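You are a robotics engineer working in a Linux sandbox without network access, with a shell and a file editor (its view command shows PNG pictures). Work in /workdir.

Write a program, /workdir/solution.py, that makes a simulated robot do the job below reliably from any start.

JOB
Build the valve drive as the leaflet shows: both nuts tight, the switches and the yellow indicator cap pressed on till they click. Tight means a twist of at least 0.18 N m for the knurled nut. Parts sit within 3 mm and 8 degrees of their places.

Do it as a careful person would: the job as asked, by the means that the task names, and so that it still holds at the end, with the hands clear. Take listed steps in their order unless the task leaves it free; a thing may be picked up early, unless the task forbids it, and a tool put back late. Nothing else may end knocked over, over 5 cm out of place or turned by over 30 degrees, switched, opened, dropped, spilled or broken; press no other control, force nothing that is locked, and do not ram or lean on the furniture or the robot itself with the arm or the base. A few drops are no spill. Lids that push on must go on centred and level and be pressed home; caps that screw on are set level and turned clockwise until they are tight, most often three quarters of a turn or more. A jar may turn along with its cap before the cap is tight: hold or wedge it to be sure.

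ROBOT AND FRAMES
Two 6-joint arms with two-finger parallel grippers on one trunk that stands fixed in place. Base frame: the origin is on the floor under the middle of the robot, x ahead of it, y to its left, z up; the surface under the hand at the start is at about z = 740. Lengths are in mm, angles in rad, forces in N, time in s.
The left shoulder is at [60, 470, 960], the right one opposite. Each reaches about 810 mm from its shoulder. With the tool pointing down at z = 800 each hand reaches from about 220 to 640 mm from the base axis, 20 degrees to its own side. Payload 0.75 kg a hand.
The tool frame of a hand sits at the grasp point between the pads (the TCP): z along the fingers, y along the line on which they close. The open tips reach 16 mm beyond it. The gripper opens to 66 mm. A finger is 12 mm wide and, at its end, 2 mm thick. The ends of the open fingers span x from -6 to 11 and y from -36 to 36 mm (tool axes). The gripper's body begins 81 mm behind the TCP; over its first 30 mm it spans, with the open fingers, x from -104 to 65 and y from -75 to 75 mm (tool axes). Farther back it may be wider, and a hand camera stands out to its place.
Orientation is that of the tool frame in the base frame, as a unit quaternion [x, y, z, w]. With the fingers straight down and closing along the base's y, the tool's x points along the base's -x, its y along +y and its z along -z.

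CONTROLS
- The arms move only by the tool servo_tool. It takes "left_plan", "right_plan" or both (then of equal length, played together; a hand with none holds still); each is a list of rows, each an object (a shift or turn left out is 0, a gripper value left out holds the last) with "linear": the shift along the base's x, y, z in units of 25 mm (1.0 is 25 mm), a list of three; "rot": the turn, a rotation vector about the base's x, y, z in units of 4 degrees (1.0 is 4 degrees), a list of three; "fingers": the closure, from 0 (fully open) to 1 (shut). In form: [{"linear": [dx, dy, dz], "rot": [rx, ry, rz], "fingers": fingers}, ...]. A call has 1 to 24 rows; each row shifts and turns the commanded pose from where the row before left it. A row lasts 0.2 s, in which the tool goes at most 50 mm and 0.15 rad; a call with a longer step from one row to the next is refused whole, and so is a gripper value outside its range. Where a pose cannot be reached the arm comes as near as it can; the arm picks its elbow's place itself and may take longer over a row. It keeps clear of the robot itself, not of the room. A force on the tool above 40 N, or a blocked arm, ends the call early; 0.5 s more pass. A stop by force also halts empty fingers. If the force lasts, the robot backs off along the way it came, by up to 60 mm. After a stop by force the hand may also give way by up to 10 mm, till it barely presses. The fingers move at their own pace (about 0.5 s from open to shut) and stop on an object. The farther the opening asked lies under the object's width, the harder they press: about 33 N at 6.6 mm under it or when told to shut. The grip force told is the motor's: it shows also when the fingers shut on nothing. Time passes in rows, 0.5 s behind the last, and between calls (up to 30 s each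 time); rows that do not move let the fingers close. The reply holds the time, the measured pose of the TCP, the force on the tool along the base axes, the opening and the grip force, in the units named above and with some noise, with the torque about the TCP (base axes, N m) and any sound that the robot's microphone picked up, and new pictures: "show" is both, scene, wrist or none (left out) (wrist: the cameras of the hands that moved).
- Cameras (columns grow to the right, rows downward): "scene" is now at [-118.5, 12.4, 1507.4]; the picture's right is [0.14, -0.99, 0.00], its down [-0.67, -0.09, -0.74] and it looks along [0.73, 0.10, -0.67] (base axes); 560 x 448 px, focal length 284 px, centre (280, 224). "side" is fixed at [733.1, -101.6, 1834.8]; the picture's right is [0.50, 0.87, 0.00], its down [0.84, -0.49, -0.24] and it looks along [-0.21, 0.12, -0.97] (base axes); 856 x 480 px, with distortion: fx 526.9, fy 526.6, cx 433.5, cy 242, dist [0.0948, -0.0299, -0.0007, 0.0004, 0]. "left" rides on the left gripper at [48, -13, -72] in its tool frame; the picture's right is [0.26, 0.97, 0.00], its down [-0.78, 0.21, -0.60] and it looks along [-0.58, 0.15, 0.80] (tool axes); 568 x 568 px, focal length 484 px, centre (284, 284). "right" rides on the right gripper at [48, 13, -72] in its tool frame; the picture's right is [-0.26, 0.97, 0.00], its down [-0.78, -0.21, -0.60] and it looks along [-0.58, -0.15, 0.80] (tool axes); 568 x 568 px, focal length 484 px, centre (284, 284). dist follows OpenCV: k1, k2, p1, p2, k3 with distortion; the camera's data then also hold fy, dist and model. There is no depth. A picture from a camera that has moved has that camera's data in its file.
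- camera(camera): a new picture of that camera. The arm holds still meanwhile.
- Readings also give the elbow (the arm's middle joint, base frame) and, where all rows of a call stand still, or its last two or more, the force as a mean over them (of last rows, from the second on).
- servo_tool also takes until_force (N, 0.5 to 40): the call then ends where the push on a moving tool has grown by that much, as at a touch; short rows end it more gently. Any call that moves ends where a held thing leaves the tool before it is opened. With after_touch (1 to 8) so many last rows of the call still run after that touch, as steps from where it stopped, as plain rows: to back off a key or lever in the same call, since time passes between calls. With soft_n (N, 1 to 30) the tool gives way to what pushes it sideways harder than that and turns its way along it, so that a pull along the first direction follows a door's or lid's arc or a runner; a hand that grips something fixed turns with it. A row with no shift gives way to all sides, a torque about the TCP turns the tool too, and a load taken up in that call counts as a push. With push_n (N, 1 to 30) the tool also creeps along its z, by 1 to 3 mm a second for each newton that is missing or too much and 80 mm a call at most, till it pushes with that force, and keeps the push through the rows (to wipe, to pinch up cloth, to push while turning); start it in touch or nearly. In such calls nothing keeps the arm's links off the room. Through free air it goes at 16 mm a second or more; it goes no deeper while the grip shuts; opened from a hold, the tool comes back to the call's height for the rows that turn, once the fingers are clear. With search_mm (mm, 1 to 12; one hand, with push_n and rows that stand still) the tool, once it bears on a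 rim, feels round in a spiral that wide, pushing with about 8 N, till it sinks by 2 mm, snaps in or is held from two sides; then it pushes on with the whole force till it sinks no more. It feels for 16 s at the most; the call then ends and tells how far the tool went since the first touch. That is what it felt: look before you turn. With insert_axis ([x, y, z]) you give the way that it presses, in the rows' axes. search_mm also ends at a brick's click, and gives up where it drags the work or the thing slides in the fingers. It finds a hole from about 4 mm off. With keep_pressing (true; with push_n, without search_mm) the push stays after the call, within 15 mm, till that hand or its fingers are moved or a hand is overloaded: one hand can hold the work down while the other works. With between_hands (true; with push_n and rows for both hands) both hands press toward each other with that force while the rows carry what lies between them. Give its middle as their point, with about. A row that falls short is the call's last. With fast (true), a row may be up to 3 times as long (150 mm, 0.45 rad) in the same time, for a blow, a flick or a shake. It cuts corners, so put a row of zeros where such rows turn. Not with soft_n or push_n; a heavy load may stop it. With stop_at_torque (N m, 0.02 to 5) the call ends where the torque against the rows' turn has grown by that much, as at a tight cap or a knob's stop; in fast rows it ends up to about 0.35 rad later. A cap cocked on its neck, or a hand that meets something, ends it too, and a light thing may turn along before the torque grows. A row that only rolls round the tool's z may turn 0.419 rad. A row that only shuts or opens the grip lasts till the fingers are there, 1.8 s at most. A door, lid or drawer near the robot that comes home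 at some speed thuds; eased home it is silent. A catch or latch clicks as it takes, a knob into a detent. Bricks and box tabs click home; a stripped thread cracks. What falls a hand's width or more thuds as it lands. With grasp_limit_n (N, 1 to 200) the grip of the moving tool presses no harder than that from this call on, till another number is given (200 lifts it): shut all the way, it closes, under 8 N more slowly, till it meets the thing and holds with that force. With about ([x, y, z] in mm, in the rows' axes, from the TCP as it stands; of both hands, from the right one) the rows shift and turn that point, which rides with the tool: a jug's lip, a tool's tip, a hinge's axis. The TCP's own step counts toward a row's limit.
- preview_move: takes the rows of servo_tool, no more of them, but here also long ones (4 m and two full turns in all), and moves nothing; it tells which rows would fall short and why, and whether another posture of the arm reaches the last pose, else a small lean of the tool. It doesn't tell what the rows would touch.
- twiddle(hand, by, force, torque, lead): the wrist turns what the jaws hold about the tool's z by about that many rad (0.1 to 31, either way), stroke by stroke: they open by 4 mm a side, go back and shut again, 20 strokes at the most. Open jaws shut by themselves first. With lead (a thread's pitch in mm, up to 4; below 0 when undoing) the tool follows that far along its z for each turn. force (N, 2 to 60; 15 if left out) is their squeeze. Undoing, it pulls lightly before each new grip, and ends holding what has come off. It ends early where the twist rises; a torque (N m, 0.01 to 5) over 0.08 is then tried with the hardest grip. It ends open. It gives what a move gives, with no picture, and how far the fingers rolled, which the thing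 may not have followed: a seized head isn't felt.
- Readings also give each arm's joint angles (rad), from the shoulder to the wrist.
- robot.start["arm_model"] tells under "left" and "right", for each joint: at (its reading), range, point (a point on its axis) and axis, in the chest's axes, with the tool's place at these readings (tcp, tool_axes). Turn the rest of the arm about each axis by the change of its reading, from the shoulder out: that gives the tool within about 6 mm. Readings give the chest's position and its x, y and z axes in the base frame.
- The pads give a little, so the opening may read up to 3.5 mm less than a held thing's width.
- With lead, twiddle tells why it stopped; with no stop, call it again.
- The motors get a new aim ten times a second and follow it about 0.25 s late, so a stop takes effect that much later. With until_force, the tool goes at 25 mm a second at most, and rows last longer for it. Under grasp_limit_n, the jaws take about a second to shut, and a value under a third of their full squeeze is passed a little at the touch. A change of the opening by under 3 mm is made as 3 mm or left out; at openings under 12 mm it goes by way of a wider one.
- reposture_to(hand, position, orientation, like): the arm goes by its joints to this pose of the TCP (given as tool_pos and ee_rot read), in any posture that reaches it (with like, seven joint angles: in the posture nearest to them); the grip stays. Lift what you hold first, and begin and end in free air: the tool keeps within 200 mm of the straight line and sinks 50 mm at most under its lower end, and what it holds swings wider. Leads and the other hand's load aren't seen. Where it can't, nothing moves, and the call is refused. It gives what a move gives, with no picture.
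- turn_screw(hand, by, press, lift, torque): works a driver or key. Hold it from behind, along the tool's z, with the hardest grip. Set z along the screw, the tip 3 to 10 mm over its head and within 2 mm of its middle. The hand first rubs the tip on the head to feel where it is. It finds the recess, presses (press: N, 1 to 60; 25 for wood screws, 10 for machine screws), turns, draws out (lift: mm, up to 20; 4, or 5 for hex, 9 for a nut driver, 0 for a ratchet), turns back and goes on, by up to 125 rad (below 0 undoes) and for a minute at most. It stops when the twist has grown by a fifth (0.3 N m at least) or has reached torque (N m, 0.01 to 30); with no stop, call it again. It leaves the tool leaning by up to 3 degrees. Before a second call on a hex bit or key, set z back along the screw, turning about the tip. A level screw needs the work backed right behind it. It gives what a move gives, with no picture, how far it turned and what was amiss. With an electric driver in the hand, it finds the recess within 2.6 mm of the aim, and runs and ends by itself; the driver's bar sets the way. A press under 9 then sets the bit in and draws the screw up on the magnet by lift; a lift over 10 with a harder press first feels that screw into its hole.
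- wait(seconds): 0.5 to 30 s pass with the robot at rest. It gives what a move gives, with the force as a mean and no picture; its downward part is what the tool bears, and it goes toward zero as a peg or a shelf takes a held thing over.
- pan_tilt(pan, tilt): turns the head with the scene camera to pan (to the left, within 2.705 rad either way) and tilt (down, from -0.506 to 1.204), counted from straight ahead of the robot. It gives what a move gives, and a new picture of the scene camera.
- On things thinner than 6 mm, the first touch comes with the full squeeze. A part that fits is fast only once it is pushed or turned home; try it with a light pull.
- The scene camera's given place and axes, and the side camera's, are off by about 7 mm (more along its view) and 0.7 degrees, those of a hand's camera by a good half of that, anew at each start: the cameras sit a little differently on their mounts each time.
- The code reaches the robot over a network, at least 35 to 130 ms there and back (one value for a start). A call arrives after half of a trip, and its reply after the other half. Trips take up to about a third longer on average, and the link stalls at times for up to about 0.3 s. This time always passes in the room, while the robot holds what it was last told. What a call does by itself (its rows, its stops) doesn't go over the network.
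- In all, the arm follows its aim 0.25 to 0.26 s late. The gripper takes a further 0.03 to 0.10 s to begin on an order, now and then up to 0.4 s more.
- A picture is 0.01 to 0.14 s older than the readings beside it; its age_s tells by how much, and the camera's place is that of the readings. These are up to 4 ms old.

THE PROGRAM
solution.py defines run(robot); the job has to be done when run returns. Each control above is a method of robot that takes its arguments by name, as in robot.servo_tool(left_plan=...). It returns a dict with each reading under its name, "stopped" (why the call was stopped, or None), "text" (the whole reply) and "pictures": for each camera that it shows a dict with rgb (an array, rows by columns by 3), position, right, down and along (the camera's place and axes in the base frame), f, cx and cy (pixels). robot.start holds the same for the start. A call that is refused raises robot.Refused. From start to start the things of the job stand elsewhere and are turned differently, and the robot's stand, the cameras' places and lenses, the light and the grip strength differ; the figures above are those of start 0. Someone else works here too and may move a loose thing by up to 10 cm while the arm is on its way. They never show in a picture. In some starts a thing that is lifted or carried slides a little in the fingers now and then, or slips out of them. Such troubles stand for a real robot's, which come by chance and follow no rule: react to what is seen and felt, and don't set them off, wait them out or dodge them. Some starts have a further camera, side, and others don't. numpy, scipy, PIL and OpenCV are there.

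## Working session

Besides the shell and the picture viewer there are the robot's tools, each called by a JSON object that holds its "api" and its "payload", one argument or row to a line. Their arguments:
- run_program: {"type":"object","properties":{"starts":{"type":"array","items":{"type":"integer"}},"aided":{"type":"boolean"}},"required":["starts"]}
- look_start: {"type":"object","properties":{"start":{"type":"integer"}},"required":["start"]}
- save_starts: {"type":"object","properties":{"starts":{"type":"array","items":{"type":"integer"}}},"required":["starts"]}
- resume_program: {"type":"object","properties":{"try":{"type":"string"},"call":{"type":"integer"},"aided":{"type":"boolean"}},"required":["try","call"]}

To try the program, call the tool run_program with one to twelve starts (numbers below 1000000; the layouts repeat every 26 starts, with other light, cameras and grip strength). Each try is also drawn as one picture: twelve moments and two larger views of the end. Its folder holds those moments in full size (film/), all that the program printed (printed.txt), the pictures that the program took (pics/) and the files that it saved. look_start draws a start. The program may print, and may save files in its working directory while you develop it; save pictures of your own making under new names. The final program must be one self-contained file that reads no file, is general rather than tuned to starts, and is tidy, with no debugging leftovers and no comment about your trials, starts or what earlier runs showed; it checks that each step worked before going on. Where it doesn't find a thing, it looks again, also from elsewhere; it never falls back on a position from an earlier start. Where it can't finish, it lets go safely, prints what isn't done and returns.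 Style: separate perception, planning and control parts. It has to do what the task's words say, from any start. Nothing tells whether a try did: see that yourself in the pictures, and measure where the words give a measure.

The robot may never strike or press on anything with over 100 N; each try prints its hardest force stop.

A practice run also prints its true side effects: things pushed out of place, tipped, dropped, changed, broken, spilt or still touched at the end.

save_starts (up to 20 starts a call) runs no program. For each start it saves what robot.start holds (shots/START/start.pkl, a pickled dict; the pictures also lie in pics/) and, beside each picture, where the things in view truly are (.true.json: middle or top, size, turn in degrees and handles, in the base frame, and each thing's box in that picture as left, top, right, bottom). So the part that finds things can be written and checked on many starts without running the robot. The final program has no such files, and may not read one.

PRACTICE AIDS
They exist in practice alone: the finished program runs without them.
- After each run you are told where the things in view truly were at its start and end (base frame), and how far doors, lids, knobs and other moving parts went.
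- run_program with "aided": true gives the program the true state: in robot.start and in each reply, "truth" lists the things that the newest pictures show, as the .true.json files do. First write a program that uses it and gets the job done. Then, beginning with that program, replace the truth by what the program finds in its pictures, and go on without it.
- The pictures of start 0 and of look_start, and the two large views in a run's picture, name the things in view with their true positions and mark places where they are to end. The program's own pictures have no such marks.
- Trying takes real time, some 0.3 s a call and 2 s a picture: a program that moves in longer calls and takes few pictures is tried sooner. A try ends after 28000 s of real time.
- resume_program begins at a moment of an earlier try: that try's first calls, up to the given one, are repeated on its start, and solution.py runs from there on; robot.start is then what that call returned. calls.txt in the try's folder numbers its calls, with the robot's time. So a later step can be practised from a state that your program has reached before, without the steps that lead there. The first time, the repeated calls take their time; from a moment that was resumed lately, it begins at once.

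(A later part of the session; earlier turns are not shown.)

```bash
cd /workdir; cat src/s45_planning.py
```

```text
from s42_spotting import *  # LINK

# =====================================================================================
# Planning: grasps, chains of regrasps, routes and viewpoints
# =====================================================================================

PICK_GAP, RELEASE_GAP, STROKE_GAP = 4.5, 3.0, 5.0        # between an opened finger and the part
HOOK_GAP = 9.0                           # between a part and the fingers that come down behind it
LOOK_BACK = 42.0                         # from a grasp to the pose that looks at it
ROLL_STROKES = (22, 16, 11)              # of the pads that roll a nut down
ROLL_OPENING = 29.0
TOPPLE = 58 * DEG                        # a gear let go on its edge at this tilt falls flat
LENIENT = 1.22                           # limit of strain for a move that is under way
REGRASP = 3.0                            # cost of one more move, in units of strain


def grasp_at(point, azimuth, lean, ahead=4.3):
    """The leaning tool pose whose fingertips reach down to a point, and this far past it."""
    R = tool_axes(azimuth, lean)
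    past = ahead * np.clip(lean / (45 * DEG), -1, 1) * rot_z(azimuth) @ X
    return pose(point + past + 5 * abs(np.sin(lean)) * Z - R @ TIP, R)


class Grasps:
    """All grasps of a kind of part: tool poses in its frame, by grasp and by symmetric copy."""

    def __init__(self, kind, tumbled):
        count = kind.copies or 36
        copies = np.array([pose(R=rot_z(2 * np.pi * i / count)) for i in range(count)])
        leans = range(-100, 101, 5) if kind is SWITCH else range(-32, 57, 4)
        depths = (4.3, 0.0) if tumbled or kind is SWITCH else (4.3,)
        rows = []
        for azimuths, width, points in kind.holds:
            for azimuth, lean, (rank, point), ahead in itertools.product(azimuths, leans, enumerate(points), depths):
                cost = (lean / 35) ** 2 + 0.5 * rank + 0.4 * (ahead == 0)
                rows.append((grasp_at(point, azimuth * DEG, lean * DEG, ahead), width, cost))
            # A part that has tumbled is gripped round its waist, from any side.
            waist = width if kind.copies else round(2 * kind.body.cylinders[:, 2].max())
            for azimuth, lean, ahead in itertools.product(azimuths, range(-180, 180, 8), depths * tumbled):
                R = tool_axes(azimuth * DEG, lean * DEG)
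                rows.append((pose(kind.centre + points[0][1] * Y - R @ (TIP - ahead * Z), R), waist, 2.5 + (ahead == 0)))
        body_points = gripper_points("left", 0)[1]
        rows = [(copies @ T, *rest) for T, *rest in rows if kind.body.distance(apply(T, body_points)).min() > 8]
        self.poses, self.widths, self.costs = map(np.array, zip(*rows))


grasps_of = functools.lru_cache(None)(Grasps)


def backed_off(tools, distance=LOOK_BACK, upward=1.0):
    """Tool poses moved away from a part: backward, and by this much of that upward."""
    way = upward * Z - tools[..., :3, 2]
    tools = tools.copy()
    tools[..., :3, 3] += distance * way / np.maximum(np.linalg.norm(way, axis=-1, keepdims=True), 1e-6)
    return tools


def centred(in_hand, planned):
    """Where closing fingers bring a part: the grasp's errors across the fingers are squeezed out."""
    error = gap(in_hand, planned)
    centre = apply(in_hand, apply(inv(planned), TIP))
    T = turned(in_hand, -error[3:] * [1, 0, 1], centre)
    return shifted(T, -centre[1] * Y)


def toppled(kind, T):
    """The pose in which a part comes to rest when it is let go at pose T."""
    if kind not in GEARS or abs(angle_between(T[:3, 2], Z) - TOPPLE) > DEG:
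        return T
    rim = apply(T, kind.body.corners())
    return turned(T, shortest_turn(T[:3, 2], Z), rim[np.argmin(rim[:, 2])])


class Transfer:
    """One hand takes the part with a grasp and sets it down, on its seat or on the bench."""

    def __init__(self, hand, width, grasp, goal, seated):
        self.hand, self.width, self.grasp, self.goal, self.seated = hand, width, grasp, goal, seated


class Planner:
    def __init__(self, room):
        self.room = room
        self.shunned = []                # (hand, tool pose) at which something has gone wrong

    def strain(self, hand, tools, limit=1.0):
        cost = strain(hand, tools, self.room.calibration.offsets(hand), limit)
        for T in (T for shunned_hand, T in self.shunned if shunned_hand == hand):
            near = np.linalg.norm(tools[..., :3, 3] - T[:3, 3], axis=-1) < 12
            cost = cost + 2.0 * (near & ((tools[..., :3, :3] * T[:3, :3]).sum((-1, -2)) > 1 + 2 * np.cos(20 * DEG)))
        return cost

    def crowding(self, hand, tools, width, finger_gap, without, lenient=False):
        """Cost of how near the gripper comes to other things at each of these poses, shut and opened."""
        closing = np.vstack([gripper_points(hand, width + share * finger_gap)[0] for share in (0, 1)])
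        fingers = np.vstack([gripper_points(hand, width + 2 * finger_gap)[0], closing[closing[:, 2] > 5]])
        by_fingers = self.room.clearance(spread_out(tools, fingers), without).min(-1)
        by_body = self.room.clearance(spread_out(tools, gripper_points(hand, width)[1]), without).min(-1)
        cost = (np.maximum(5 - by_fingers, 0) / 2.2) ** 2 + (np.maximum(18 - by_body, 0) / 7) ** 2
        return np.where((by_fingers > 0.6 - lenient) & (by_body > 6 - 2 * lenient), cost, np.inf)

    def efforts(self, hand, part, T, limit, finger_gap=None):
        """Cost of each grasp on the part at pose T; without a finger gap, other things are ignored."""
        grasps = grasps_of(part.kind, part.tumbled)
        tools = T @ grasps.poses
        tips = (spread_out(tools, TIP + np.array([-5 * X, 5 * X]))[..., 2].min(-1)
                - np.abs(tools[..., 2, 1]) * (grasps.widths[:, None] / 2 + PICK_GAP))
        above = (tips > self.room.floor(apply(T, part.kind.centre)) + 0.3) & (tools[..., 2, 2] < -0.45)
        lowest = spread_out(tools[above], OUTERMOST)[..., 2].min(-1) - BENCH_Z - TRAY_FLOOR
        cost = np.full(above.shape, np.inf)
        cost[above] = (self.strain(hand, tools[above], limit) + 0.3 * self.strain(hand, backed_off(tools[above]), limit)
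                       + np.where(lowest < 7, np.inf, (np.maximum(20 - lowest, 0) / 8) ** 2))
        if finger_gap is not None:
            for width in np.unique(grasps.widths):
                chosen = np.isfinite(cost) & (grasps.widths == width)[:, None]
                cost[chosen] += self.crowding(hand, tools[chosen], width, finger_gap, part)
        return cost

    def free_spots(self, part, margin):
        """Points of the bench among and before the trays, how much room each has, and that area's sides."""
        room = self.room
        known = [*room.trays.values(), Thing(room.assembly, room.calibration.casting())]
        corners = np.vstack([apply(thing.pose, thing.corners) for thing in known])
        before = apply(room.edge, apply(inv(room.edge), corners) * [0, 1, 1] + 50 * X)
        outline = ConvexHull(np.vstack([corners, before])[:, :2])
        grid = lattice(*(np.arange(a, b, 14) for a, b in zip(outline.min_bound, outline.max_bound)), [BENCH_Z])
        grid = grid[(grid[:, :2] @ outline.equations[:, :2].T + outline.equations[:, 2]).max(-1) < -6]
        room_left = room.clearance(np.stack([grid + z * Z for z in (7, 20, 35)]), part).min(0)
        return grid[room_left > margin], room_left[room_left > margin], outline.equations

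    def resting_poses(self, part):
        """Poses in which the part could be set down, within reach of either hand or both."""
        kind = part.kind
        if kind is TOP_PLATE:
            return self.plate_rests(part)
        lies = kind.lies if part.tumbled or kind in (WHEEL, SWITCH) else kind.lies[:1]
        lies = [lie for lie in lies if lie[2, 2] > -0.95 and abs(lie[2, 0]) < (0.9 if kind is SWITCH else 2)]
        if part.tumbled and kind in GEARS:
            down = rot_y(-TOPPLE) @ -Z
            lies.append(lying(down, kind.centre, ((kind.body.corners() - kind.centre) @ down).max() - 1))
        extent = max(np.linalg.norm(apply(lie, part.corners)[:, :2], axis=1).max() for lie in lies)
        grid, room_left, _ = self.free_spots(part, min(extent + 7, FAR - 1))
        reach = np.array([np.linalg.norm(grid[:, :2] - SHOULDER[hand][:2], axis=1) for hand in HANDS])
        merits = room_left - np.maximum(reach.min(0) - 480, 0) / 10 - np.maximum(330 - grid[:, 0], 0) / 10
        merits = merits - np.maximum(np.vstack([reach.max(0) - 600, reach - 450]), 0) / 10
        poses = []
        for which in (0, 1, 2, 0, 0, 1, 2, 0, 0, 0, 0, 0, 0, 0)[:14 if len(lies) == 1 else 9]:
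            if np.isfinite(merits).any():
                spot = grid[np.argmax(merits[which])]
                merits[:, np.linalg.norm(grid - spot, axis=1) < 50] = -np.inf
                poses += [pose([*spot[:2], self.room.floor(spot)], rot_z(yaw)) @ lie for lie in lies
                          for yaw in np.arange(12 if kind.copies or lie[2, 2] < 0.9 else 1) * np.pi / 6]
        return poses

    def plate_rests(self, plate):
        """Poses in which both long edges of the plate lie firmly on the bench, a tray or its rims."""
        room = self.room
        grid, _, sides = self.free_spots(plate, -FAR)
        poses = np.array([pose(spot, rot_z(yaw)) for spot in grid for yaw in np.arange(12) * np.pi / 12])
        ends = spread_out(poses, lattice((-110, 110), (-26, 26), [0]))[..., :2]
        poses = poses[(ends @ sides[:, :2].T + sides[:, 2]).max((1, 2)) < 70]
        for xs, ys, least in ((range(-100, 101, 50), [0], 27), (range(-110, 111, 11), range(-26, 27, 13), 7)):
            footprints = spread_out(poses, lattice(xs, ys, [TRAY_RIM]))
            poses = poses[room.clearance(footprints, plate, *room.trays.values()).min(-1) > least]
        xs, slopes, rests = np.arange(-114, 115, 2.0), np.arange(-6, 7) * 0.5 * DEG, {}
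        underside = lattice(xs, (-20, 20, -30, -10, 0, 10, 30), [0]).reshape(len(xs), -1, 3)
        for T in np.random.default_rng(0).permutation(poses):
            cell = tuple(np.round(np.r_[T[:2, 3] / 45, 10 * T[:2, 0]]))
            if cell in rests:
                continue
            lifts = room.ground(apply(T, underside)) - slopes[:, None, None] * xs[:, None]
            best = np.argmin(lifts.max((1, 2)))
            touching = lifts[best, :, :2] > lifts[best].max() - 0.7
            if all(touching[np.abs(xs - middle) < 46].any(0).all() for middle in (-61, 61)):
                rests[cell] = pose([*T[:2, 3], lifts[best].max()], T[:3, :3] @ rot_y(-slopes[best]))
        return [T @ pose(R=rot_z(turn)) for T in rests.values() for turn in (0, np.pi)]

    def transfer(self, part, seat):
        """The first move of the cheapest chain that brings the part to its seat, or None."""
        best = self._chain(part, [part.pose, seat], 1.0)
        if best is None or best[0] > 2 * REGRASP:
            poses = [part.pose, seat] + self.resting_poses(part)
            best = self._chain(part, poses, 1.0) or self._chain(part, poses, 1.13)

    def _chain(self, part, poses, limit):
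        """Cost and first move of the cheapest way from pose 0 to pose 1; collisions are tested only as needed."""
        grasps, exact = grasps_of(part.kind, part.tumbled), {}
        starts = poses[:2] + [toppled(part.kind, T) for T in poses[2:]]

        def costs(T, hand, finger_gap=None):
            return self.efforts(hand, part, T, limit, finger_gap).astype(np.float32)

        def table(places):
            return np.array([[costs(T, hand).min(1) + grasps.costs / 2 for hand in HANDS] for T in places], np.float32)
        leave = table(poses)
        take = np.array([row if T is start else table([start])[0] for row, T, start in zip(leave, poses, starts)])
        leave[1] += grasps.costs / 2
        moves = np.array([(leave + row).min((1, 2)) for row in take]) + REGRASP
        while True:
            onward = np.where(np.arange(len(poses)) == 1, 0, np.inf)
            for _ in range(5):
                onward = np.minimum(onward, (moves + onward).min(1))
            if not np.isfinite(onward[0]):
                return None
            legs, a = [], 0
            while a != 1:
                b = int(np.argmin(moves[a] + onward))
                legs.append((a, b, *np.unravel_index(np.argmin(take[a] + leave[b]), take[a].shape)))
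                a = b
            untested = {(i, h) for a, b, h, _ in legs for i in (a, b) if (i, h) not in exact}
            if not untested:
                _, b, h, index = legs[0]
                taken, left = (grasps.poses[index, np.argmin(exact[i, h][index])] for i in (0, b))
                return onward[0], Transfer(HANDS[h], grasps.widths[index], taken, poses[b] @ left @ inv(taken), b == 1)
            for i, h in untested:
                exact[i, h] = costs(poses[i], HANDS[h], RELEASE_GAP if i == 1 else PICK_GAP)
                leave[i, h] = exact[i, h].min(1) + grasps.costs / (1 + (i != 1))
                take[i, h] = leave[i, h] if starts[i] is poses[i] else take[i, h]
                moves[i], moves[:, i] = ((rows + row).min((1, 2)) + REGRASP for rows, row in ((leave, take[i]), (take, leave[i])))

    def hooking(self, part):
        """The hand, its pose behind a part and its opening, and the pull that slides the part nearer; or None."""
        options, corners = [], apply(part.pose, part.corners)
        opening = round(min(part.kind.radius, 50))
        for hand, lean, aside, length in itertools.product(HANDS, range(8, 53, 6), (0, -1, 1), (40, 28, 16)):
            azimuth = bearing(hand, part.middle)
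            if part.kind is TOP_PLATE:
                azimuth += wrap(heading(part.pose[:3, 1]) - azimuth, np.pi)
            R, ahead = tool_axes(azimuth, lean * DEG), rot_z(azimuth) @ X
            place = part.middle + (((corners - part.middle) @ ahead).max() + HOOK_GAP + 2) * ahead + aside * opening / 2 * R[:, 1]
            under = self.room.ground(place + lattice(range(-length - 8, 9, 2), (-opening / 2, opening / 2), [0]) @ rot_z(-azimuth))
            T = pose([*place[:2], under.max() + 1.5 + 5 * np.sin(lean * DEG)] - R @ TIP, R)
            edge = part.kind.body.distance(apply(inv(part.pose), [[*(place - 14 * ahead)[:2], under.max() + z] for z in range(4, 24)]))
            tools = np.array([shifted(T, -share * length * ahead) for share in (0, 0.5, 1)])
            cost = self.strain(hand, tools).max() + 0.3 * self.strain(hand, shifted(T, 30 * Z))
            if np.isfinite(cost) and edge.min() < 0:
                cost += 0.3 * self.crowding(hand, tools, opening, 0, part).max() + (lean / 30) ** 2
                options.append((cost + 0.3 * abs(aside) + (40 - length) / 8, (hand, T, opening, -length * ahead)))
        return cheapest(options)

    def can_grip(self, hand, tool, width, finger_gap, part):
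        crowding = self.crowding(hand, tool[None], width, finger_gap, part, True)[0]
        return bool(np.isfinite(self.strain(hand, tool, LENIENT) + crowding))

    def placement(self, hand, part, in_hand, width, goals, finger_gap):
        """Of these poses for a held part and their symmetric copies, the easiest one, or None."""
        copies = part.kind.copies or 72
        goals = np.array([goal @ pose(R=rot_z(2 * np.pi * i / copies)) for goal in goals for i in range(copies)])
        tools = goals @ inv(in_hand)
        cost = self.strain(hand, tools, LENIENT) + 0.3 * self.strain(hand, backed_off(tools), LENIENT)
        cost[tools[:, 2, 2] > -0.35] = np.inf
        easiest = [i for i in np.argsort(cost)[:150] if np.isfinite(cost[i])]
        if not easiest:
            return None
        cost = cost[easiest] + self.crowding(hand, tools[easiest], width, finger_gap, part, True)
        return goals[easiest[np.argmin(cost)]] if np.isfinite(cost.min()) else None

    def stroke(self, nut, place):
        """The hand, the grasp and the clockwise angle of the best stroke for screwing a nut down, or None."""
        count, best = 120, (0.0, None)
        for hand, lean in itertools.product(HANDS, range(0, 69, 4)):
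            grasp = grasp_at(4.0 * Z, 0, lean * DEG)
            grasps = np.array([pose(R=rot_z(-2 * np.pi * i / count)) for i in range(count)]) @ grasp
            cost = self.strain(hand, place @ grasps)
            easy = cost < 2.4
            if easy.sum() * (1 - lean / 130) <= best[0]:
                continue
            cost[~easy] = np.inf
            cost[easy] += self.crowding(hand, place @ grasps[easy], NUT_WIDTH, STROKE_GAP, nut)
            for first in np.flatnonzero(cost < 3):
                run = np.roll(cost, -first)[:count * 5 // 6]
                length = int(np.argmax(np.r_[run > 3, True]))
                merit = (length - 1) * (1 - lean / 130) / (1 + 0.3 * run[:length].mean())
                if length > 4 and merit > best[0]:
                    best = merit, (hand, grasps[first], 2 * np.pi * (length - 1) / count)
        return best[1]

    def rolling(self, nut, place):
        """The hand, its first pose in the nut's frame and its way, to roll a nut between open pads; or None."""
        options = []
        for hand, lean, turn, length in itertools.product(HANDS, range(40, 69, 4), range(-40, 41, 8), ROLL_STROKES):
            azimuth = bearing(hand, place[:3, 3]) + turn * DEG - heading(place[:3, 0])
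            R, way = tool_axes(azimuth, lean * DEG), length * rot_z(azimuth) @ X
            first = pose((3.5 + 5 * np.sin(lean * DEG)) * Z - R @ TIP, R)
            tools = place @ np.array([shifted(first, share * way) for share in (0, 0.5, 1)])
            cost = self.strain(hand, tools, 1.1).max() + ROLL_STROKES[0] / length
            if np.isfinite(cost):
                cost += self.crowding(hand, tools, ROLL_OPENING, 5, nut).max()
                options.append((cost + ((lean - 50) / 12) ** 2 + (turn / 30) ** 2, (hand, first, way)))
        return cheapest(options)

    def pressing(self, part):
        """The hand, its pose in the part's frame and its lowest point, to press a part home from above; or None."""
        height, opening, azimuths = PRESSED[part.kind]
        options = []
        for hand, (rank, azimuth), lean in itertools.product(HANDS, enumerate(azimuths), range(-24, 49, 8)):
            R, point = tool_axes(azimuth * DEG, lean * DEG), TIP + 4.5 * np.sign(lean) * X
            T = pose(height * Z - R @ point, R)
            cost = self.strain(hand, part.pose @ T) + 0.3 * self.strain(hand, backed_off(part.pose @ T))
            if np.isfinite(cost):
                cost += self.crowding(hand, (part.pose @ T)[None], opening, 0, part)[0]
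                options.append((cost + (lean / 25) ** 2 + 0.15 * rank * (part.kind is SWITCH), (hand, T, point)))
        return cheapest(options)

    def lookout(self, hand, tool, opening):
        """A free pose behind a grasp from which to look at it, and the widest free opening there."""
        for distance, upward, wide in itertools.product((LOOK_BACK, 58, 75), (0.35, 1.0), (FULL_OPENING, opening)):
            T = backed_off(tool, distance, upward)
            skin = apply(T, np.vstack(gripper_points(hand, round(wide))))
            if np.isfinite(self.strain(hand, T)) and self.room.clearance(skin).min() > 9:
                return T, wide
        return backed_off(tool), opening

    def viewpoint(self, hand, target, distance, lean=-10 * DEG, turn=0.0, lowest=BENCH_Z + 90):
        """A free tool pose whose camera sees the target past the fingertips, as near as may be to the wish."""
        mount = nominal_mount(hand)[:3, 3]
        aim = mount + distance * unit(np.array([-0.41, -mount[1] / 110, 0.91]))
        wishes = sorted(itertools.product(range(9), (0, -1, 1, -2, 2, -3, 3)), key=lambda w: w[0] + 1.3 * abs(w[1]))
        axes = [tool_axes(bearing(hand, target) + turn + 0.3 * b, lean + 0.13 * a) for a, b in wishes]
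        tools = np.array([pose(target - R @ aim, R) for R in axes])
        points = np.vstack(gripper_points(hand, FULL_OPENING))
        for T in tools[self.strain(hand, tools) < 0.8]:
            skin = apply(T, points)
            if skin[:, 2].min() > lowest and self.room.clearance(skin).min() > 20:
                return T
        return None

    def route(self, hand, start, goal, points, without):
        """Joint angles of a way on which these points of the tool pass over everything, or None."""
        offsets = self.room.calibration.offsets(hand)

        def lowest_clearance(a, b):
            count = int(np.abs(b - a).max() / 0.03) + 2
            skin = spread_out(np.array([forward(hand, q + offsets) for q in np.linspace(a, b, count)]), points)
            return np.minimum(self.room.clearance(skin, without), skin[..., 2] - BENCH_Z - TRAY_FLOOR).min(1)

        def raised(q, height):
            T = forward(hand, q + offsets)
            wrist = wrist_of(hand, T)
            lift = (height - apply(T, TIP)[2]) / norm(wrist[:2])
            return inverse(hand, shifted(T, rot(unit(np.cross(wrist, Z)) * lift) @ wrist - wrist)) - offsets
        straight = lowest_clearance(start, goal)
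        if straight.min() >= min(22, straight[0] - 1, straight[-1] - 1) and np.median(straight) >= 22:
            return [goal]
        top = max(apply(forward(hand, q + offsets), TIP)[2] for q in (start, goal))
        for lift in (0, 20, 40, 65, 95, 130, 170):
            a, b = raised(start, top + lift), raised(goal, top + lift)
            if lowest_clearance(a, b).min() >= 22:
                return [a, b, goal]
        return None
```

```bash
cd /workdir; cat src/s50_arm.py src/s55_eyes.py
```

```text
from s45_planning import *  # LINK

# =====================================================================================
# Control: one arm, moved in spite of its friction and sag
# =====================================================================================

ROW_TURN = 0.14          # the most that a plain row turns the tool


def log(*a):  # LINK
    pass  # LINK


class Setback(Exception):
    """A move did not go as planned, and its step has to be taken up anew."""


class Arm:
    """Turns true poses into servo rows, and learns how far each joint lags its command."""

    def __init__(self, robot, hand, planner):
        self.robot, self.hand, self.planner = robot, hand, planner
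        self.room, self.calibration = planner.room, planner.room.calibration
        self.other = None
        self.bias = np.zeros((2, 6))               # what lag_of misses, for falling and for rising angles
        self.held, self.width = None, 0.0
        self.gripped = self.in_hand = None         # its pose in the tool frame, as gripped and as last seen
        self.stopped, self.clicked = None, False
        self.read(robot.start)
        self.anchor()

    def read(self, reply):
        hand = self.hand
        reading = pose(reply[hand + "_tool_pos"], Rotation.from_quat(reply[hand + "_ee_rot"]).as_matrix())
        self.joints = inverse(hand, reading)
        self.opening = float(reply[hand + "_gripper_width"])
        self.force = np.array(reply[hand + "_force"], float)
        self.torque = np.array(reply[hand + "_wrist_torque"], float)

    def anchor(self):
        """The robot has set the commanded pose itself, to about where the arm is."""
        self.command, self.synced = forward(self.hand, self.joints + self.lead(self.joints, 0)), False

    def take(self, reply):
        self.stopped = reply["stopped"] or ("out of reach" if "out of reach" in reply["text"] else None)
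        self.clicked |= any(sound in str(reply.get("heard")) for sound in ("snap", "click"))
        for arm in (self, self.other):
            arm.read(reply)
            if self.stopped:
                arm.anchor()
        part = self.held
        if part:
            part.pose = self.tool @ self.in_hand
            if self.opening < self.width - 5:
                self.held = None
                self.room.lose(part)
                raise Setback("the %s slipped out of the fingers" % part.kind.name)

    @property
    def tool(self):
        return self.calibration.tool(self.hand, self.joints)

    def joints_for(self, T):
        return inverse(self.hand, T) - self.calibration.offsets(self.hand)

    def sync(self):
        """Make the command known again after the robot has changed it. Only in free air."""
        if self.synced:
            return
        goal = forward(self.hand, self.joints + self.lead(self.joints, 0))
        try:
            reply = self.robot.reposture_to(hand=self.hand, position=goal[:3, 3].tolist(),
                                            orientation=Rotation.from_matrix(goal[:3, :3]).as_quat().tolist(),
                                            like=np.insert(self.joints, 2, 0.0).tolist())
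        except self.robot.Refused:
            log("sync refused")  # LINK
            return
        self.command, self.synced = goal, True
        self.other.anchor()
        self.take(reply)

    def play(self, commands, opening=None, **options):
        """Send one row for each commanded pose; False if the robot stopped early."""
        for first in range(0, len(commands), 24):
            rows = []
            for command in commands[first:first + 24]:
                step = gap(command, self.command)
                rows.append({"linear": (step[:3] / 25).tolist(), "rot": (step[3:] / (4 * DEG)).tolist()})
                self.command = command
            if opening is not None and first == 0:
                rows[0]["fingers"] = float(np.clip(1 - opening / FULL_OPENING, 0, 1))
            try:
                self.take(self.robot.servo_tool(**{self.hand + "_plan": rows}, **options))
            except self.robot.Refused as refusal:
                self.anchor()
                raise Setback("the robot refused a move: %s" % refusal) from None
            if self.stopped:
                return False
        return True

    def grip(self, opening):
        return self.play([self.command], opening)

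    def spaced(self, joint_path, stride, swing=ROW_TURN):
        """Commanded poses along a path of commanded joint angles, at most a stride and a swing apart."""
        fine = [self.command]
        joint_path = [inverse(self.hand, self.command)] + list(joint_path)
        for a, b in zip(joint_path, joint_path[1:]):
            count = int(np.abs(b - a).max() / 0.02) + 1
            fine += [forward(self.hand, a + (b - a) * (i + 1) / count) for i in range(count)]
        steps = np.array([gap(b, a) for a, b in zip(fine, fine[1:])])
        way = np.r_[0, np.cumsum(np.maximum(np.linalg.norm(steps[:, :3], axis=1) / stride,
                                            np.linalg.norm(steps[:, 3:], axis=1) / swing) + 1e-9)]
        commands = []
        for mark in np.linspace(0, way[-1], int(way[-1]) + 2)[1:]:
            i = min(np.searchsorted(way, mark) - 1, len(steps) - 1)
            commands.append(nudged(fine[i], steps[i] * (mark - way[i]) / (way[i + 1] - way[i])))
        return commands

    def lead(self, joints, sense):
        """Command minus angle of joints that are moving in this sense (-1 to 1)."""
        sag, friction = lag_of(joints)
        return sag + self.bias.mean(0) + sense * (friction + (self.bias[1] - self.bias[0]) / 2)

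    def leaning(self):
        """In which sense the command is now drawing each joint, as a share of its friction."""
        sag, friction = lag_of(self.joints)
        return (inverse(self.hand, self.command) - self.joints - sag - self.bias.mean(0)) / friction

    def led(self, joint_path):
        """The commands that take the joints along the path, each led by its lag; and how each moved last."""
        resting = np.clip(self.leaning(), -0.8, 0.8)
        reached, commands, sense = self.joints.copy(), [], np.zeros(6)
        for joints in joint_path:
            sense = np.where(np.abs(joints - reached) > 1e-3, np.sign(joints - reached), sense)
            moving = (np.abs(joints - reached) > 1e-3) | ((joints - reached) * sense > 0)
            reached = np.where(moving, joints, reached)
            commands.append(reached + self.lead(reached, np.where(sense != 0, sense, resting)))
        return commands, sense

    def follow(self, joint_path, stride=45.0, opening=None, free=True, swing=ROW_TURN, rest=0, **options):
        """Move through joint angles. In free air, the error at the end teaches the lag."""
        before = self.joints
        commands, sense = self.led(joint_path)
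        commands = self.spaced(commands, stride, swing)
        last = gap(commands[-1], ([self.command] + commands)[-2])
        rest = max(rest, int(np.searchsorted([5, 14, 25], max(norm(last[:3]), 200 * norm(last[3:])))))
        if swing > ROW_TURN:
            options["fast"] = True
        if not self.play(commands + commands[-1:] * rest, opening, **options):
            return False
        if free:
            short = sense * (joint_path[-1] - self.joints) > 0
            slid = short | (sense * (self.joints - before) > 2e-3) | ((sense != 0) & (len(joint_path) > 1))
            surprise = slid * (inverse(self.hand, self.command) - self.joints - self.lead(self.joints, sense))
            shares = 0.65 + 0.35 * np.outer([-1, 1], sense)
            self.bias = 0.98 * self.bias + 0.3 * shares * np.clip(surprise, -0.008, 0.008)
            stray = forward(self.hand, self.joints, True)[1][:, :5] @ surprise[:5]
            if norm(stray[:3]) > 11 or norm(stray[3:]) > 0.04:
                log("surprise", surprise * 1e3, stray[:3])  # LINK
                self.synced = False
            if norm(stray[:3]) > 45 or norm(stray[3:]) > 0.25:
                self.anchor()
                return False
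        return True

    def give(self, joints, force, point):
        """How far the soft joints yield when a point of the tool exerts a force (room's axes)."""
        T, J = forward(self.hand, joints + self.calibration.offsets(self.hand), True)
        return J.T @ np.r_[force, np.cross(T[:3, :3] @ point, force)] / STIFFNESS

    def push(self, force, point, at=None, stride=8.0):
        """Press a point of the tool against what it touches, at this tool pose."""
        joints = self.joints if at is None else self.joints_for(at)
        give = self.give(joints, force, point)
        goal = joints + give + self.lead(joints, np.clip(give / lag_of(joints)[1] * 3, -1, 1))
        commands = self.spaced([goal], stride)
        return self.play(commands + commands[-1:])

    def rub(self, tools, forces):
        """Go through tool poses, about one a row, while the fingertips press with these forces."""
        path = [self.joints_for(T) for T in tools]
        commands = [self.command]
        for joints, led, force in zip(path, self.led(path)[0], forces):
            start = commands[-1]
            step = gap(forward(self.hand, led + self.give(joints, force, TIP)), start)
            count = int(max(norm(step[:3]) / 45, norm(step[3:]) / ROW_TURN)) + 1
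            commands += [nudged(start, step * (i + 1) / count) for i in range(count)]
        return self.play(commands[1:])

    def straight(self, goal):
        """Joint angles along the straight way to a pose."""
        start = self.tool
        step = gap(goal, start)
        count = int(max(norm(step[:3]) / 8, norm(step[3:]) / 0.08)) + 1
        return [self.joints_for(nudged(start, step * (i + 1) / count)) for i in range(count)]

    def move(self, goal, stride=25.0, opening=None, free=True):
        return self.follow(self.straight(goal), stride, opening, free)

    def skin(self, opening):
        """Points on the gripper and on what it holds (tool frame)."""
        points = list(gripper_points(self.hand, round(opening)))
        if self.held:
            points.append(apply(self.in_hand, np.vstack([self.held.corners, self.held.body.points[::3]])))
        return np.vstack(points)

    def travel(self, goal, opening=None):
        """Go to a pose over everything that is in the way."""
        for _ in range(2):
            self.sync()
            skin = self.skin(max(self.opening, opening or 0))
            path = self.planner.route(self.hand, self.joints, self.joints_for(goal), skin, self.held)
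            if path is None:
                raise Setback("no free way for the %s hand" % self.hand)
            if not self.follow(path, opening=opening):
                self.planner.shunned.append((self.hand, goal))
                raise Setback("the %s hand was stopped on its way" % self.hand)
            if self.synced:
                break

    def settle(self, goal, point=TIP, side=0.7, height=1.5, turn=1.0 * DEG, tries=2):
        """Bring a point of the tool onto its place under goal, by the joints that stick least."""
        scale = 1 / np.array([side, side, height, turn, turn, turn])
        for attempt in range(tries + 1):
            T, J = forward(self.hand, self.joints + self.calibration.offsets(self.hand), True)
            J[:3] -= skew(T[:3, :3] @ point) @ J[3:]
            error = np.r_[apply(goal, point) - apply(T, point), gap(goal, T)[3:]] * scale
            if max(norm(error[:2]), abs(error[2]), norm(error[3:])) < 1:
                return True
            if attempt == tries:
                return False
            lead = self.leaning()
            options = []
            for used in ([0, 3, 4, 5], [0, 2, 3, 4, 5], [0, 1, 3, 4, 5], [0, 1, 2, 3, 4, 5]):
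                A = J[:, used] * scale[:, None]
                change = np.zeros(6)
                change[used] = np.linalg.solve(A.T @ A + np.eye(len(used)) / 0.05 ** 2, A.T @ error)
                reversals = (change * lead < 0) @ [0, 0.9, 0.35, 0, 0, 0]
                options.append((norm(error - (J @ change) * scale) + reversals + 0.1 * len(used), change))
            if not self.follow([self.joints + cheapest(options)]):
                return False

    def picture(self):
        """A new picture of this hand's camera, placed by the calibration."""
        picture = Picture(self.robot.camera(camera=self.hand)["pictures"][self.hand])
        self.joints = inverse(self.hand, picture.reading @ inv(nominal_mount(self.hand)))
        picture.hand, picture.joints = self.hand, self.joints
        self.calibration.drift(self.hand, self.joints)
        mount = self.calibration.mount(self.hand)
        picture.camera = self.tool @ mount
        picture.blockers.append((finger_solids(self.opening), inv(mount), 0.6))
        return picture


def both_arms(robot, planner):
    left, right = (Arm(robot, hand, planner) for hand in HANDS)
    left.other, right.other = right, left
    return {"left": left, "right": right}
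from s50_arm import *  # LINK

# =====================================================================================
# Control: looking round
# =====================================================================================

SCAN_PATTERN = ((0, 0), (0, -120), (0, 120), (-95, 100), (-95, -100), (95, 0), (95, 130), (95, -130), (0, 240), (-170, 0))
PARKED = {hand: pose([300, -480 * SIDE[hand], 1010], tool_axes(0)) for hand in HANDS}


class Eyes:
    """Takes the hands' cameras to where they are needed and keeps the room up to date."""

    def __init__(self, robot, arms, planner):
        self.robot, self.arms, self.planner = robot, arms, planner
        self.room, self.calibration = planner.room, planner.room.calibration
        self.rng = np.random.default_rng(0)
        self.greys = {hand: [] for hand in HANDS}

    def use(self, hand):
        """This hand's arm, with the other one out of its way."""
        for other in self.arms.values():
            if other.hand != hand:
                self.park(other)
        return self.arms[hand]

    def park(self, arm):
        if norm(arm.tool[:3, 3] - PARKED[arm.hand][:3, 3]) > 60:
            arm.travel(PARKED[arm.hand])

    def snap(self, arm):
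        picture = arm.picture()
        greys = self.greys[arm.hand]
        if len(greys) < 5:
            greys.append(bench_grey(picture))
        picture.grey = np.median(greys, 0)
        return picture

    def around(self, picture, subject=None):
        """The picture with everything but the subject (by default the casting) known to be in front."""
        back = inv(picture.camera)
        others = [thing for thing in self.room.things()
                  if thing is not subject and (subject or thing.body is not self.room.assembly)]
        return picture.screened(picture.blockers + [(thing.body, back @ thing.pose, -0.4) for thing in others
                                                    if norm(thing.pose[:3, 3] - picture.camera[:3, 3]) < 450])

    def view(self, hand, target, distance, **wishes):
        """A picture of a point with open fingers, or None if the hand cannot get one."""
        T = self.planner.viewpoint(hand, np.asarray(target, float), distance, **wishes)
        if T is None:
            return None
        arm = self.use(hand)
        arm.travel(T, FULL_OPENING)
        return self.snap(arm)

    def learn_fingers(self, picture):
        arm = self.arms[picture.hand]
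        expected = inv(self.calibration.mount(arm.hand))
        spread = carried(spread_of(3.5, 0.35 * DEG), expected[:3, 3])
        fit = locate(picture.screened([]), fingers_body(arm.opening), expected, spread, self.rng)
        if fit.agreement > 0.55:
            self.calibration.saw_fingers(arm.hand, fit)
        return fit.agreement > 0.55

    def learn_casting(self, picture):
        """Fit the casting in a picture and correct the calibration by it. It may have been pushed."""
        view, before = self.around(picture), self.calibration.casting()
        for pushed, agreement, support in ((0, 0.55, 30), (8, 0.72, 70)):
            trial = copy.deepcopy(self.calibration)
            trial.loosen(pushed)
            expected, covariance = trial.expect(picture.hand, picture.joints)
            fit = locate(view, self.room.assembly, expected, 1.5 * covariance, self.rng)
            good = fit.agreement > agreement and fit.support > support
            log("casting", pushed, good, fit.agreement, fit.support, (picture.camera[:3, :3] @ gap(fit.pose, expected).reshape(2, 3).T).T.ravel() * [1, 1, 1, 57, 57, 57])  # LINK
            if good:
                self.calibration.loosen(pushed)
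                self.calibration.saw_casting(picture.hand, picture.joints, fit)
                picture.camera = self.calibration.camera(picture.hand, picture.joints)
                self.room.carry_along(before)
            if good or fit.support < 25 * fit.agreement:
                break
        return good

    def overview(self, attempt):
        pan, tilt = ((0.0, 0.75), (0.15, 0.68), (-0.15, 0.82))[attempt]
        return Picture(self.robot.pan_tilt(pan=pan, tilt=tilt)["pictures"]["scene"])

    def find_casting(self, guess):
        for aside in (0, 110, -110):
            centre = guess + aside * Y
            for hand in sorted(HANDS, key=lambda hand: SIDE[hand] * centre[1]):
                picture = self.view(hand, centre, 330, lean=0.0, lowest=BENCH_Z + 150)
                fit = casting_in(picture, self.room.assembly, centre, self.rng) if picture else Fit(None)
                if fit.agreement > 0.65 and fit.support > 130:
                    self.calibration.set_casting(picture.camera @ fit.pose)
                    self.calibration.saw_casting(hand, picture.joints, fit)
                    self.room.casting_found = True
                    return hand
        raise Setback("the casting was not found")

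    def calibrate(self, hand):
        """Look at the casting from several sides, which shows the zero errors of the joints."""
        centre, seen = self.calibration.casting()[:3, 3] + 40 * Z, 0
        for lean, turn, distance in ((0, 0, 300), (40, 25, 220), (15, -30, 220), (25, 0, 260), (10, 35, 260)):
            if seen < 3:
                picture = self.view(hand, centre, distance, lean=lean * DEG, turn=SIDE[hand] * turn * DEG,
                                    lowest=BENCH_Z + 125)
                seen += bool(picture and self.learn_casting(picture))

    def learn_tray(self, picture, tray, shift):
        spread = picture.spread([shift, shift, 2.5], np.array([0.5, 0.5, shift / 3]) * DEG)
        fit = locate(self.around(picture, tray), tray.body, inv(picture.camera) @ tray.pose, spread, self.rng, 2)
        if fit.agreement > 0.6 and fit.support > 25:
            T = picture.camera @ fit.pose
            tray.pose, tray.quality = pose([*T[:2, 3], BENCH_Z], rot_z(heading(T[:3, 0]))), fit.agreement

    def survey(self):
        """Find the furniture of the job and calibrate both hands."""
        room = self.room
        for arm in self.arms.values():
            self.park(arm)
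        for attempt in range(3):
            overview = self.overview(attempt)
            trays = trays_in_overview(overview)
            if trays:
                break
        else:
            raise Setback("the trays were not found")
        room.trays = {side: Thing(tray_body(side), T) for side, T in trays.items()}
        for arm in self.arms.values():
            if not self.learn_fingers(arm.picture()):
                picture = self.view(arm.hand, trays[arm.hand][:3, 3], 330, lowest=BENCH_Z + 150)
                if not (picture and self.learn_fingers(picture)):
                    raise Setback("the %s camera does not show its fingers" % arm.hand)
        first = self.find_casting((trays["left"][:3, 3] + trays["right"][:3, 3]) / 2 - 20 * X)
        casting = self.calibration.casting()
        align_overview(overview, casting)
        nearest = min(T[0, 3] for T in trays.values()) - 120
        leaflet, edge = leaflet_in_overview(overview, casting), bench_edge_in_overview(overview, nearest)
        room.leaflet = Thing(leaflet_body(), pose(casting[:3, 3] + 175 * X) if leaflet is None else leaflet)
        room.edge = pose([nearest - 35, 0, BENCH_Z]) if edge is None else edge
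        for hand in sorted(HANDS, key=lambda hand: hand != first):
            self.calibrate(hand)
            self.scan(hand, [kind for kind in KINDS if kind.side == hand], room.trays[hand].pose[:3, 3], 3, 6)

    def wanting(self, kinds):
        return [kind for kind in kinds
                if self.room.missing(kind) > 0 or any(part.quality < SURE for part in self.room.of_kind(kind))]

    def scan(self, side, kinds, centre, fewest, most, turn=0.0):
        """Look at the bench round a point till the parts of these kinds are found."""
        tray, taken = self.room.trays[side], 0
        for dx, dy in SCAN_PATTERN:
            if taken >= most or (taken >= fewest and not self.wanting(kinds)):
                break
            target = np.r_[centre[:2], BENCH_Z] + [dx, -SIDE[side] * dy, 0]
            hand = min(HANDS, key=lambda hand: norm(target - SHOULDER[hand]) - 80 * (hand == side))
            picture = self.view(hand, target, 310, turn=turn)
            if picture:
                taken += 1
                self.learn_tray(picture, tray, 4 if tray.quality else 12)
                spot_parts(picture, self.room, kinds if taken <= fewest else self.wanting(kinds), self.rng)

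    def find(self, kind):
        """Look for a part: where it was last, then round its tray, the casting and the other tray."""
        room, last_seen = self.room, self.room.lost.pop(kind, None)
        places = [(kind.side, room.trays[kind.side].pose[:3, 3], 10, 0.0),
                  (kind.side, self.calibration.casting()[:3, 3], 5, 0.0),
                  *((side, tray.pose[:3, 3], 5, 0.0) for side, tray in room.trays.items() if side != kind.side),
                  (kind.side, room.trays[kind.side].pose[:3, 3], 10, 35 * DEG * SIDE[kind.side])]
        if last_seen is not None:
            places.insert(0, (min(HANDS, key=lambda side: norm(room.trays[side].pose[:3, 3] - last_seen)), last_seen, 5, 0.0))
        wanted = len(room.of_kind(kind)) + (room.missing(kind) > 0)
        for side, centre, most, turn in places:
            if len(room.of_kind(kind)) < wanted:
                self.scan(side, [kind], centre, 1, most, turn)
        return len(room.of_kind(kind)) >= wanted

    def inspect(self, arm, part):
        """Take a close look at a loose part and its neighbours; False if it is not there."""
        room, picture = self.room, self.snap(arm)
        middle = part.middle
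        for tray in room.trays.values():
            if norm(tray.pose[:3, 3] - middle) < 220:
                self.learn_tray(picture, tray, 3)
        for other in sorted(room.parts, key=lambda other: other is not part):
            if other is part or norm(other.middle - middle) < 80 + other.kind.radius:
                view = self.around(picture, other)
                whole = view.shows(apply(inv(picture.camera) @ other.pose, other.corners + 2 * Z)).mean()
                fit = refit(view, room, other, self.rng) if other is part or whole > 0.6 else None
                if fit and fit.agreement > FOUND:
                    other.pose, other.quality = picture.camera @ fit.pose, max(fit.agreement, other.quality)
                elif other is part or (fit and whole > 0.9 and fit.agreement < 0.35):
                    room.lose(other)
        nearby = [kind for kind in KINDS if room.missing(kind) > 0]
        spot_parts(picture, room, nearby, self.rng)
        return part in room.parts

    def check_hold(self, arm, picture):
        """Measure how the held part sits between the fingers; False if it is not seen there."""
        kind, mount = arm.held.kind, self.calibration.mount(arm.hand)
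        view, best = picture.screened(picture.blockers[:1]), Fit(None)
        for start, shift, swing in ((arm.gripped, 1.2, 1.5), (arm.in_hand, 4.0, 5.0), (arm.in_hand, 7.0, 20.0)):
            spread = spread_of([shift, 0.3 * shift, shift], np.array([0.7 * shift, swing, 0.8 * shift]) * DEG)
            spread = carried(spread, start[:3, 3] - TIP)
            spread[3:, 3:] += np.outer(start[:3, 2], start[:3, 2]) * (0 if kind.copies else kind.yaw_period / 2.5) ** 2
            fit = fit_part(view, kind, inv(mount) @ start, rotated(spread, mount[:3, :3].T), self.rng, 3)
            best = fit if fit.agreement > best.agreement + 0.07 else best
            if best.agreement > 0.85 - 0.03 * shift:
                break
        log("in hand", best.agreement, None if best.pose is None else gap(mount @ best.pose, arm.gripped) * [1, 1, 1, 57, 57, 57], arm.opening)  # LINK
        if best.agreement > 0.36:
            arm.in_hand = mount @ best.pose
            arm.held.pose = arm.tool @ arm.in_hand
            if norm(gap(arm.in_hand, arm.gripped) * [1, 1, 1, 40, 40, 40]) > 3:
                arm.gripped = arm.in_hand
        return best.agreement > 0.36

    def seen_on_casting(self, picture, part, expected):
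        """Fit the casting, and a part that was left on it at the expected pose (casting's frame)."""
        kind, best = part.kind, Fit(None)
        part.pose = self.calibration.casting() @ expected
        self.learn_casting(picture)
        part.pose = self.calibration.casting() @ expected
        view = self.around(picture, part)
        for shift, height, tilt, yaw in ((0.5, 0.7, 0.6, 4), (0.6, 7, 1, 10), (3, 8, 6, 10)):
            yaw = yaw * DEG if kind.copies else max(kind.yaw_period / 2.5, 0.01)
            spread = picture.spread([shift, shift, height], [tilt * DEG, tilt * DEG, yaw])
            fit = fit_part(view, kind, inv(picture.camera) @ part.pose, spread, self.rng, 3)
            best = fit if fit.agreement > best.agreement + 0.06 else best
            if best.agreement > 0.8:
                break
        log("seen", best.agreement, None if best.pose is None else gap(self.room.on_casting(picture.camera @ best.pose), expected) * [1, 1, 1, 57, 57, 57])  # LINK
        if best.agreement > 0.5:
            part.pose = picture.camera @ best.pose
        return best.agreement > 0.5

    def check_on_casting(self, part, expected):
        """Look at a part that was left on the casting, if need be from elsewhere; it is lost if it does not show."""
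        for arm in self.arms.values():
            if norm(apply(arm.tool, TIP) - part.middle) < 90 and self.seen_on_casting(self.snap(arm), part, expected):
                return
        for hand, turn in itertools.product(HANDS, (25, -25)):
            picture = self.view(hand, part.middle, 190, lean=10 * DEG, turn=turn * DEG, lowest=BENCH_Z + 110)
            if picture and self.seen_on_casting(picture, part, expected):
                return
        self.room.lose(part)
```

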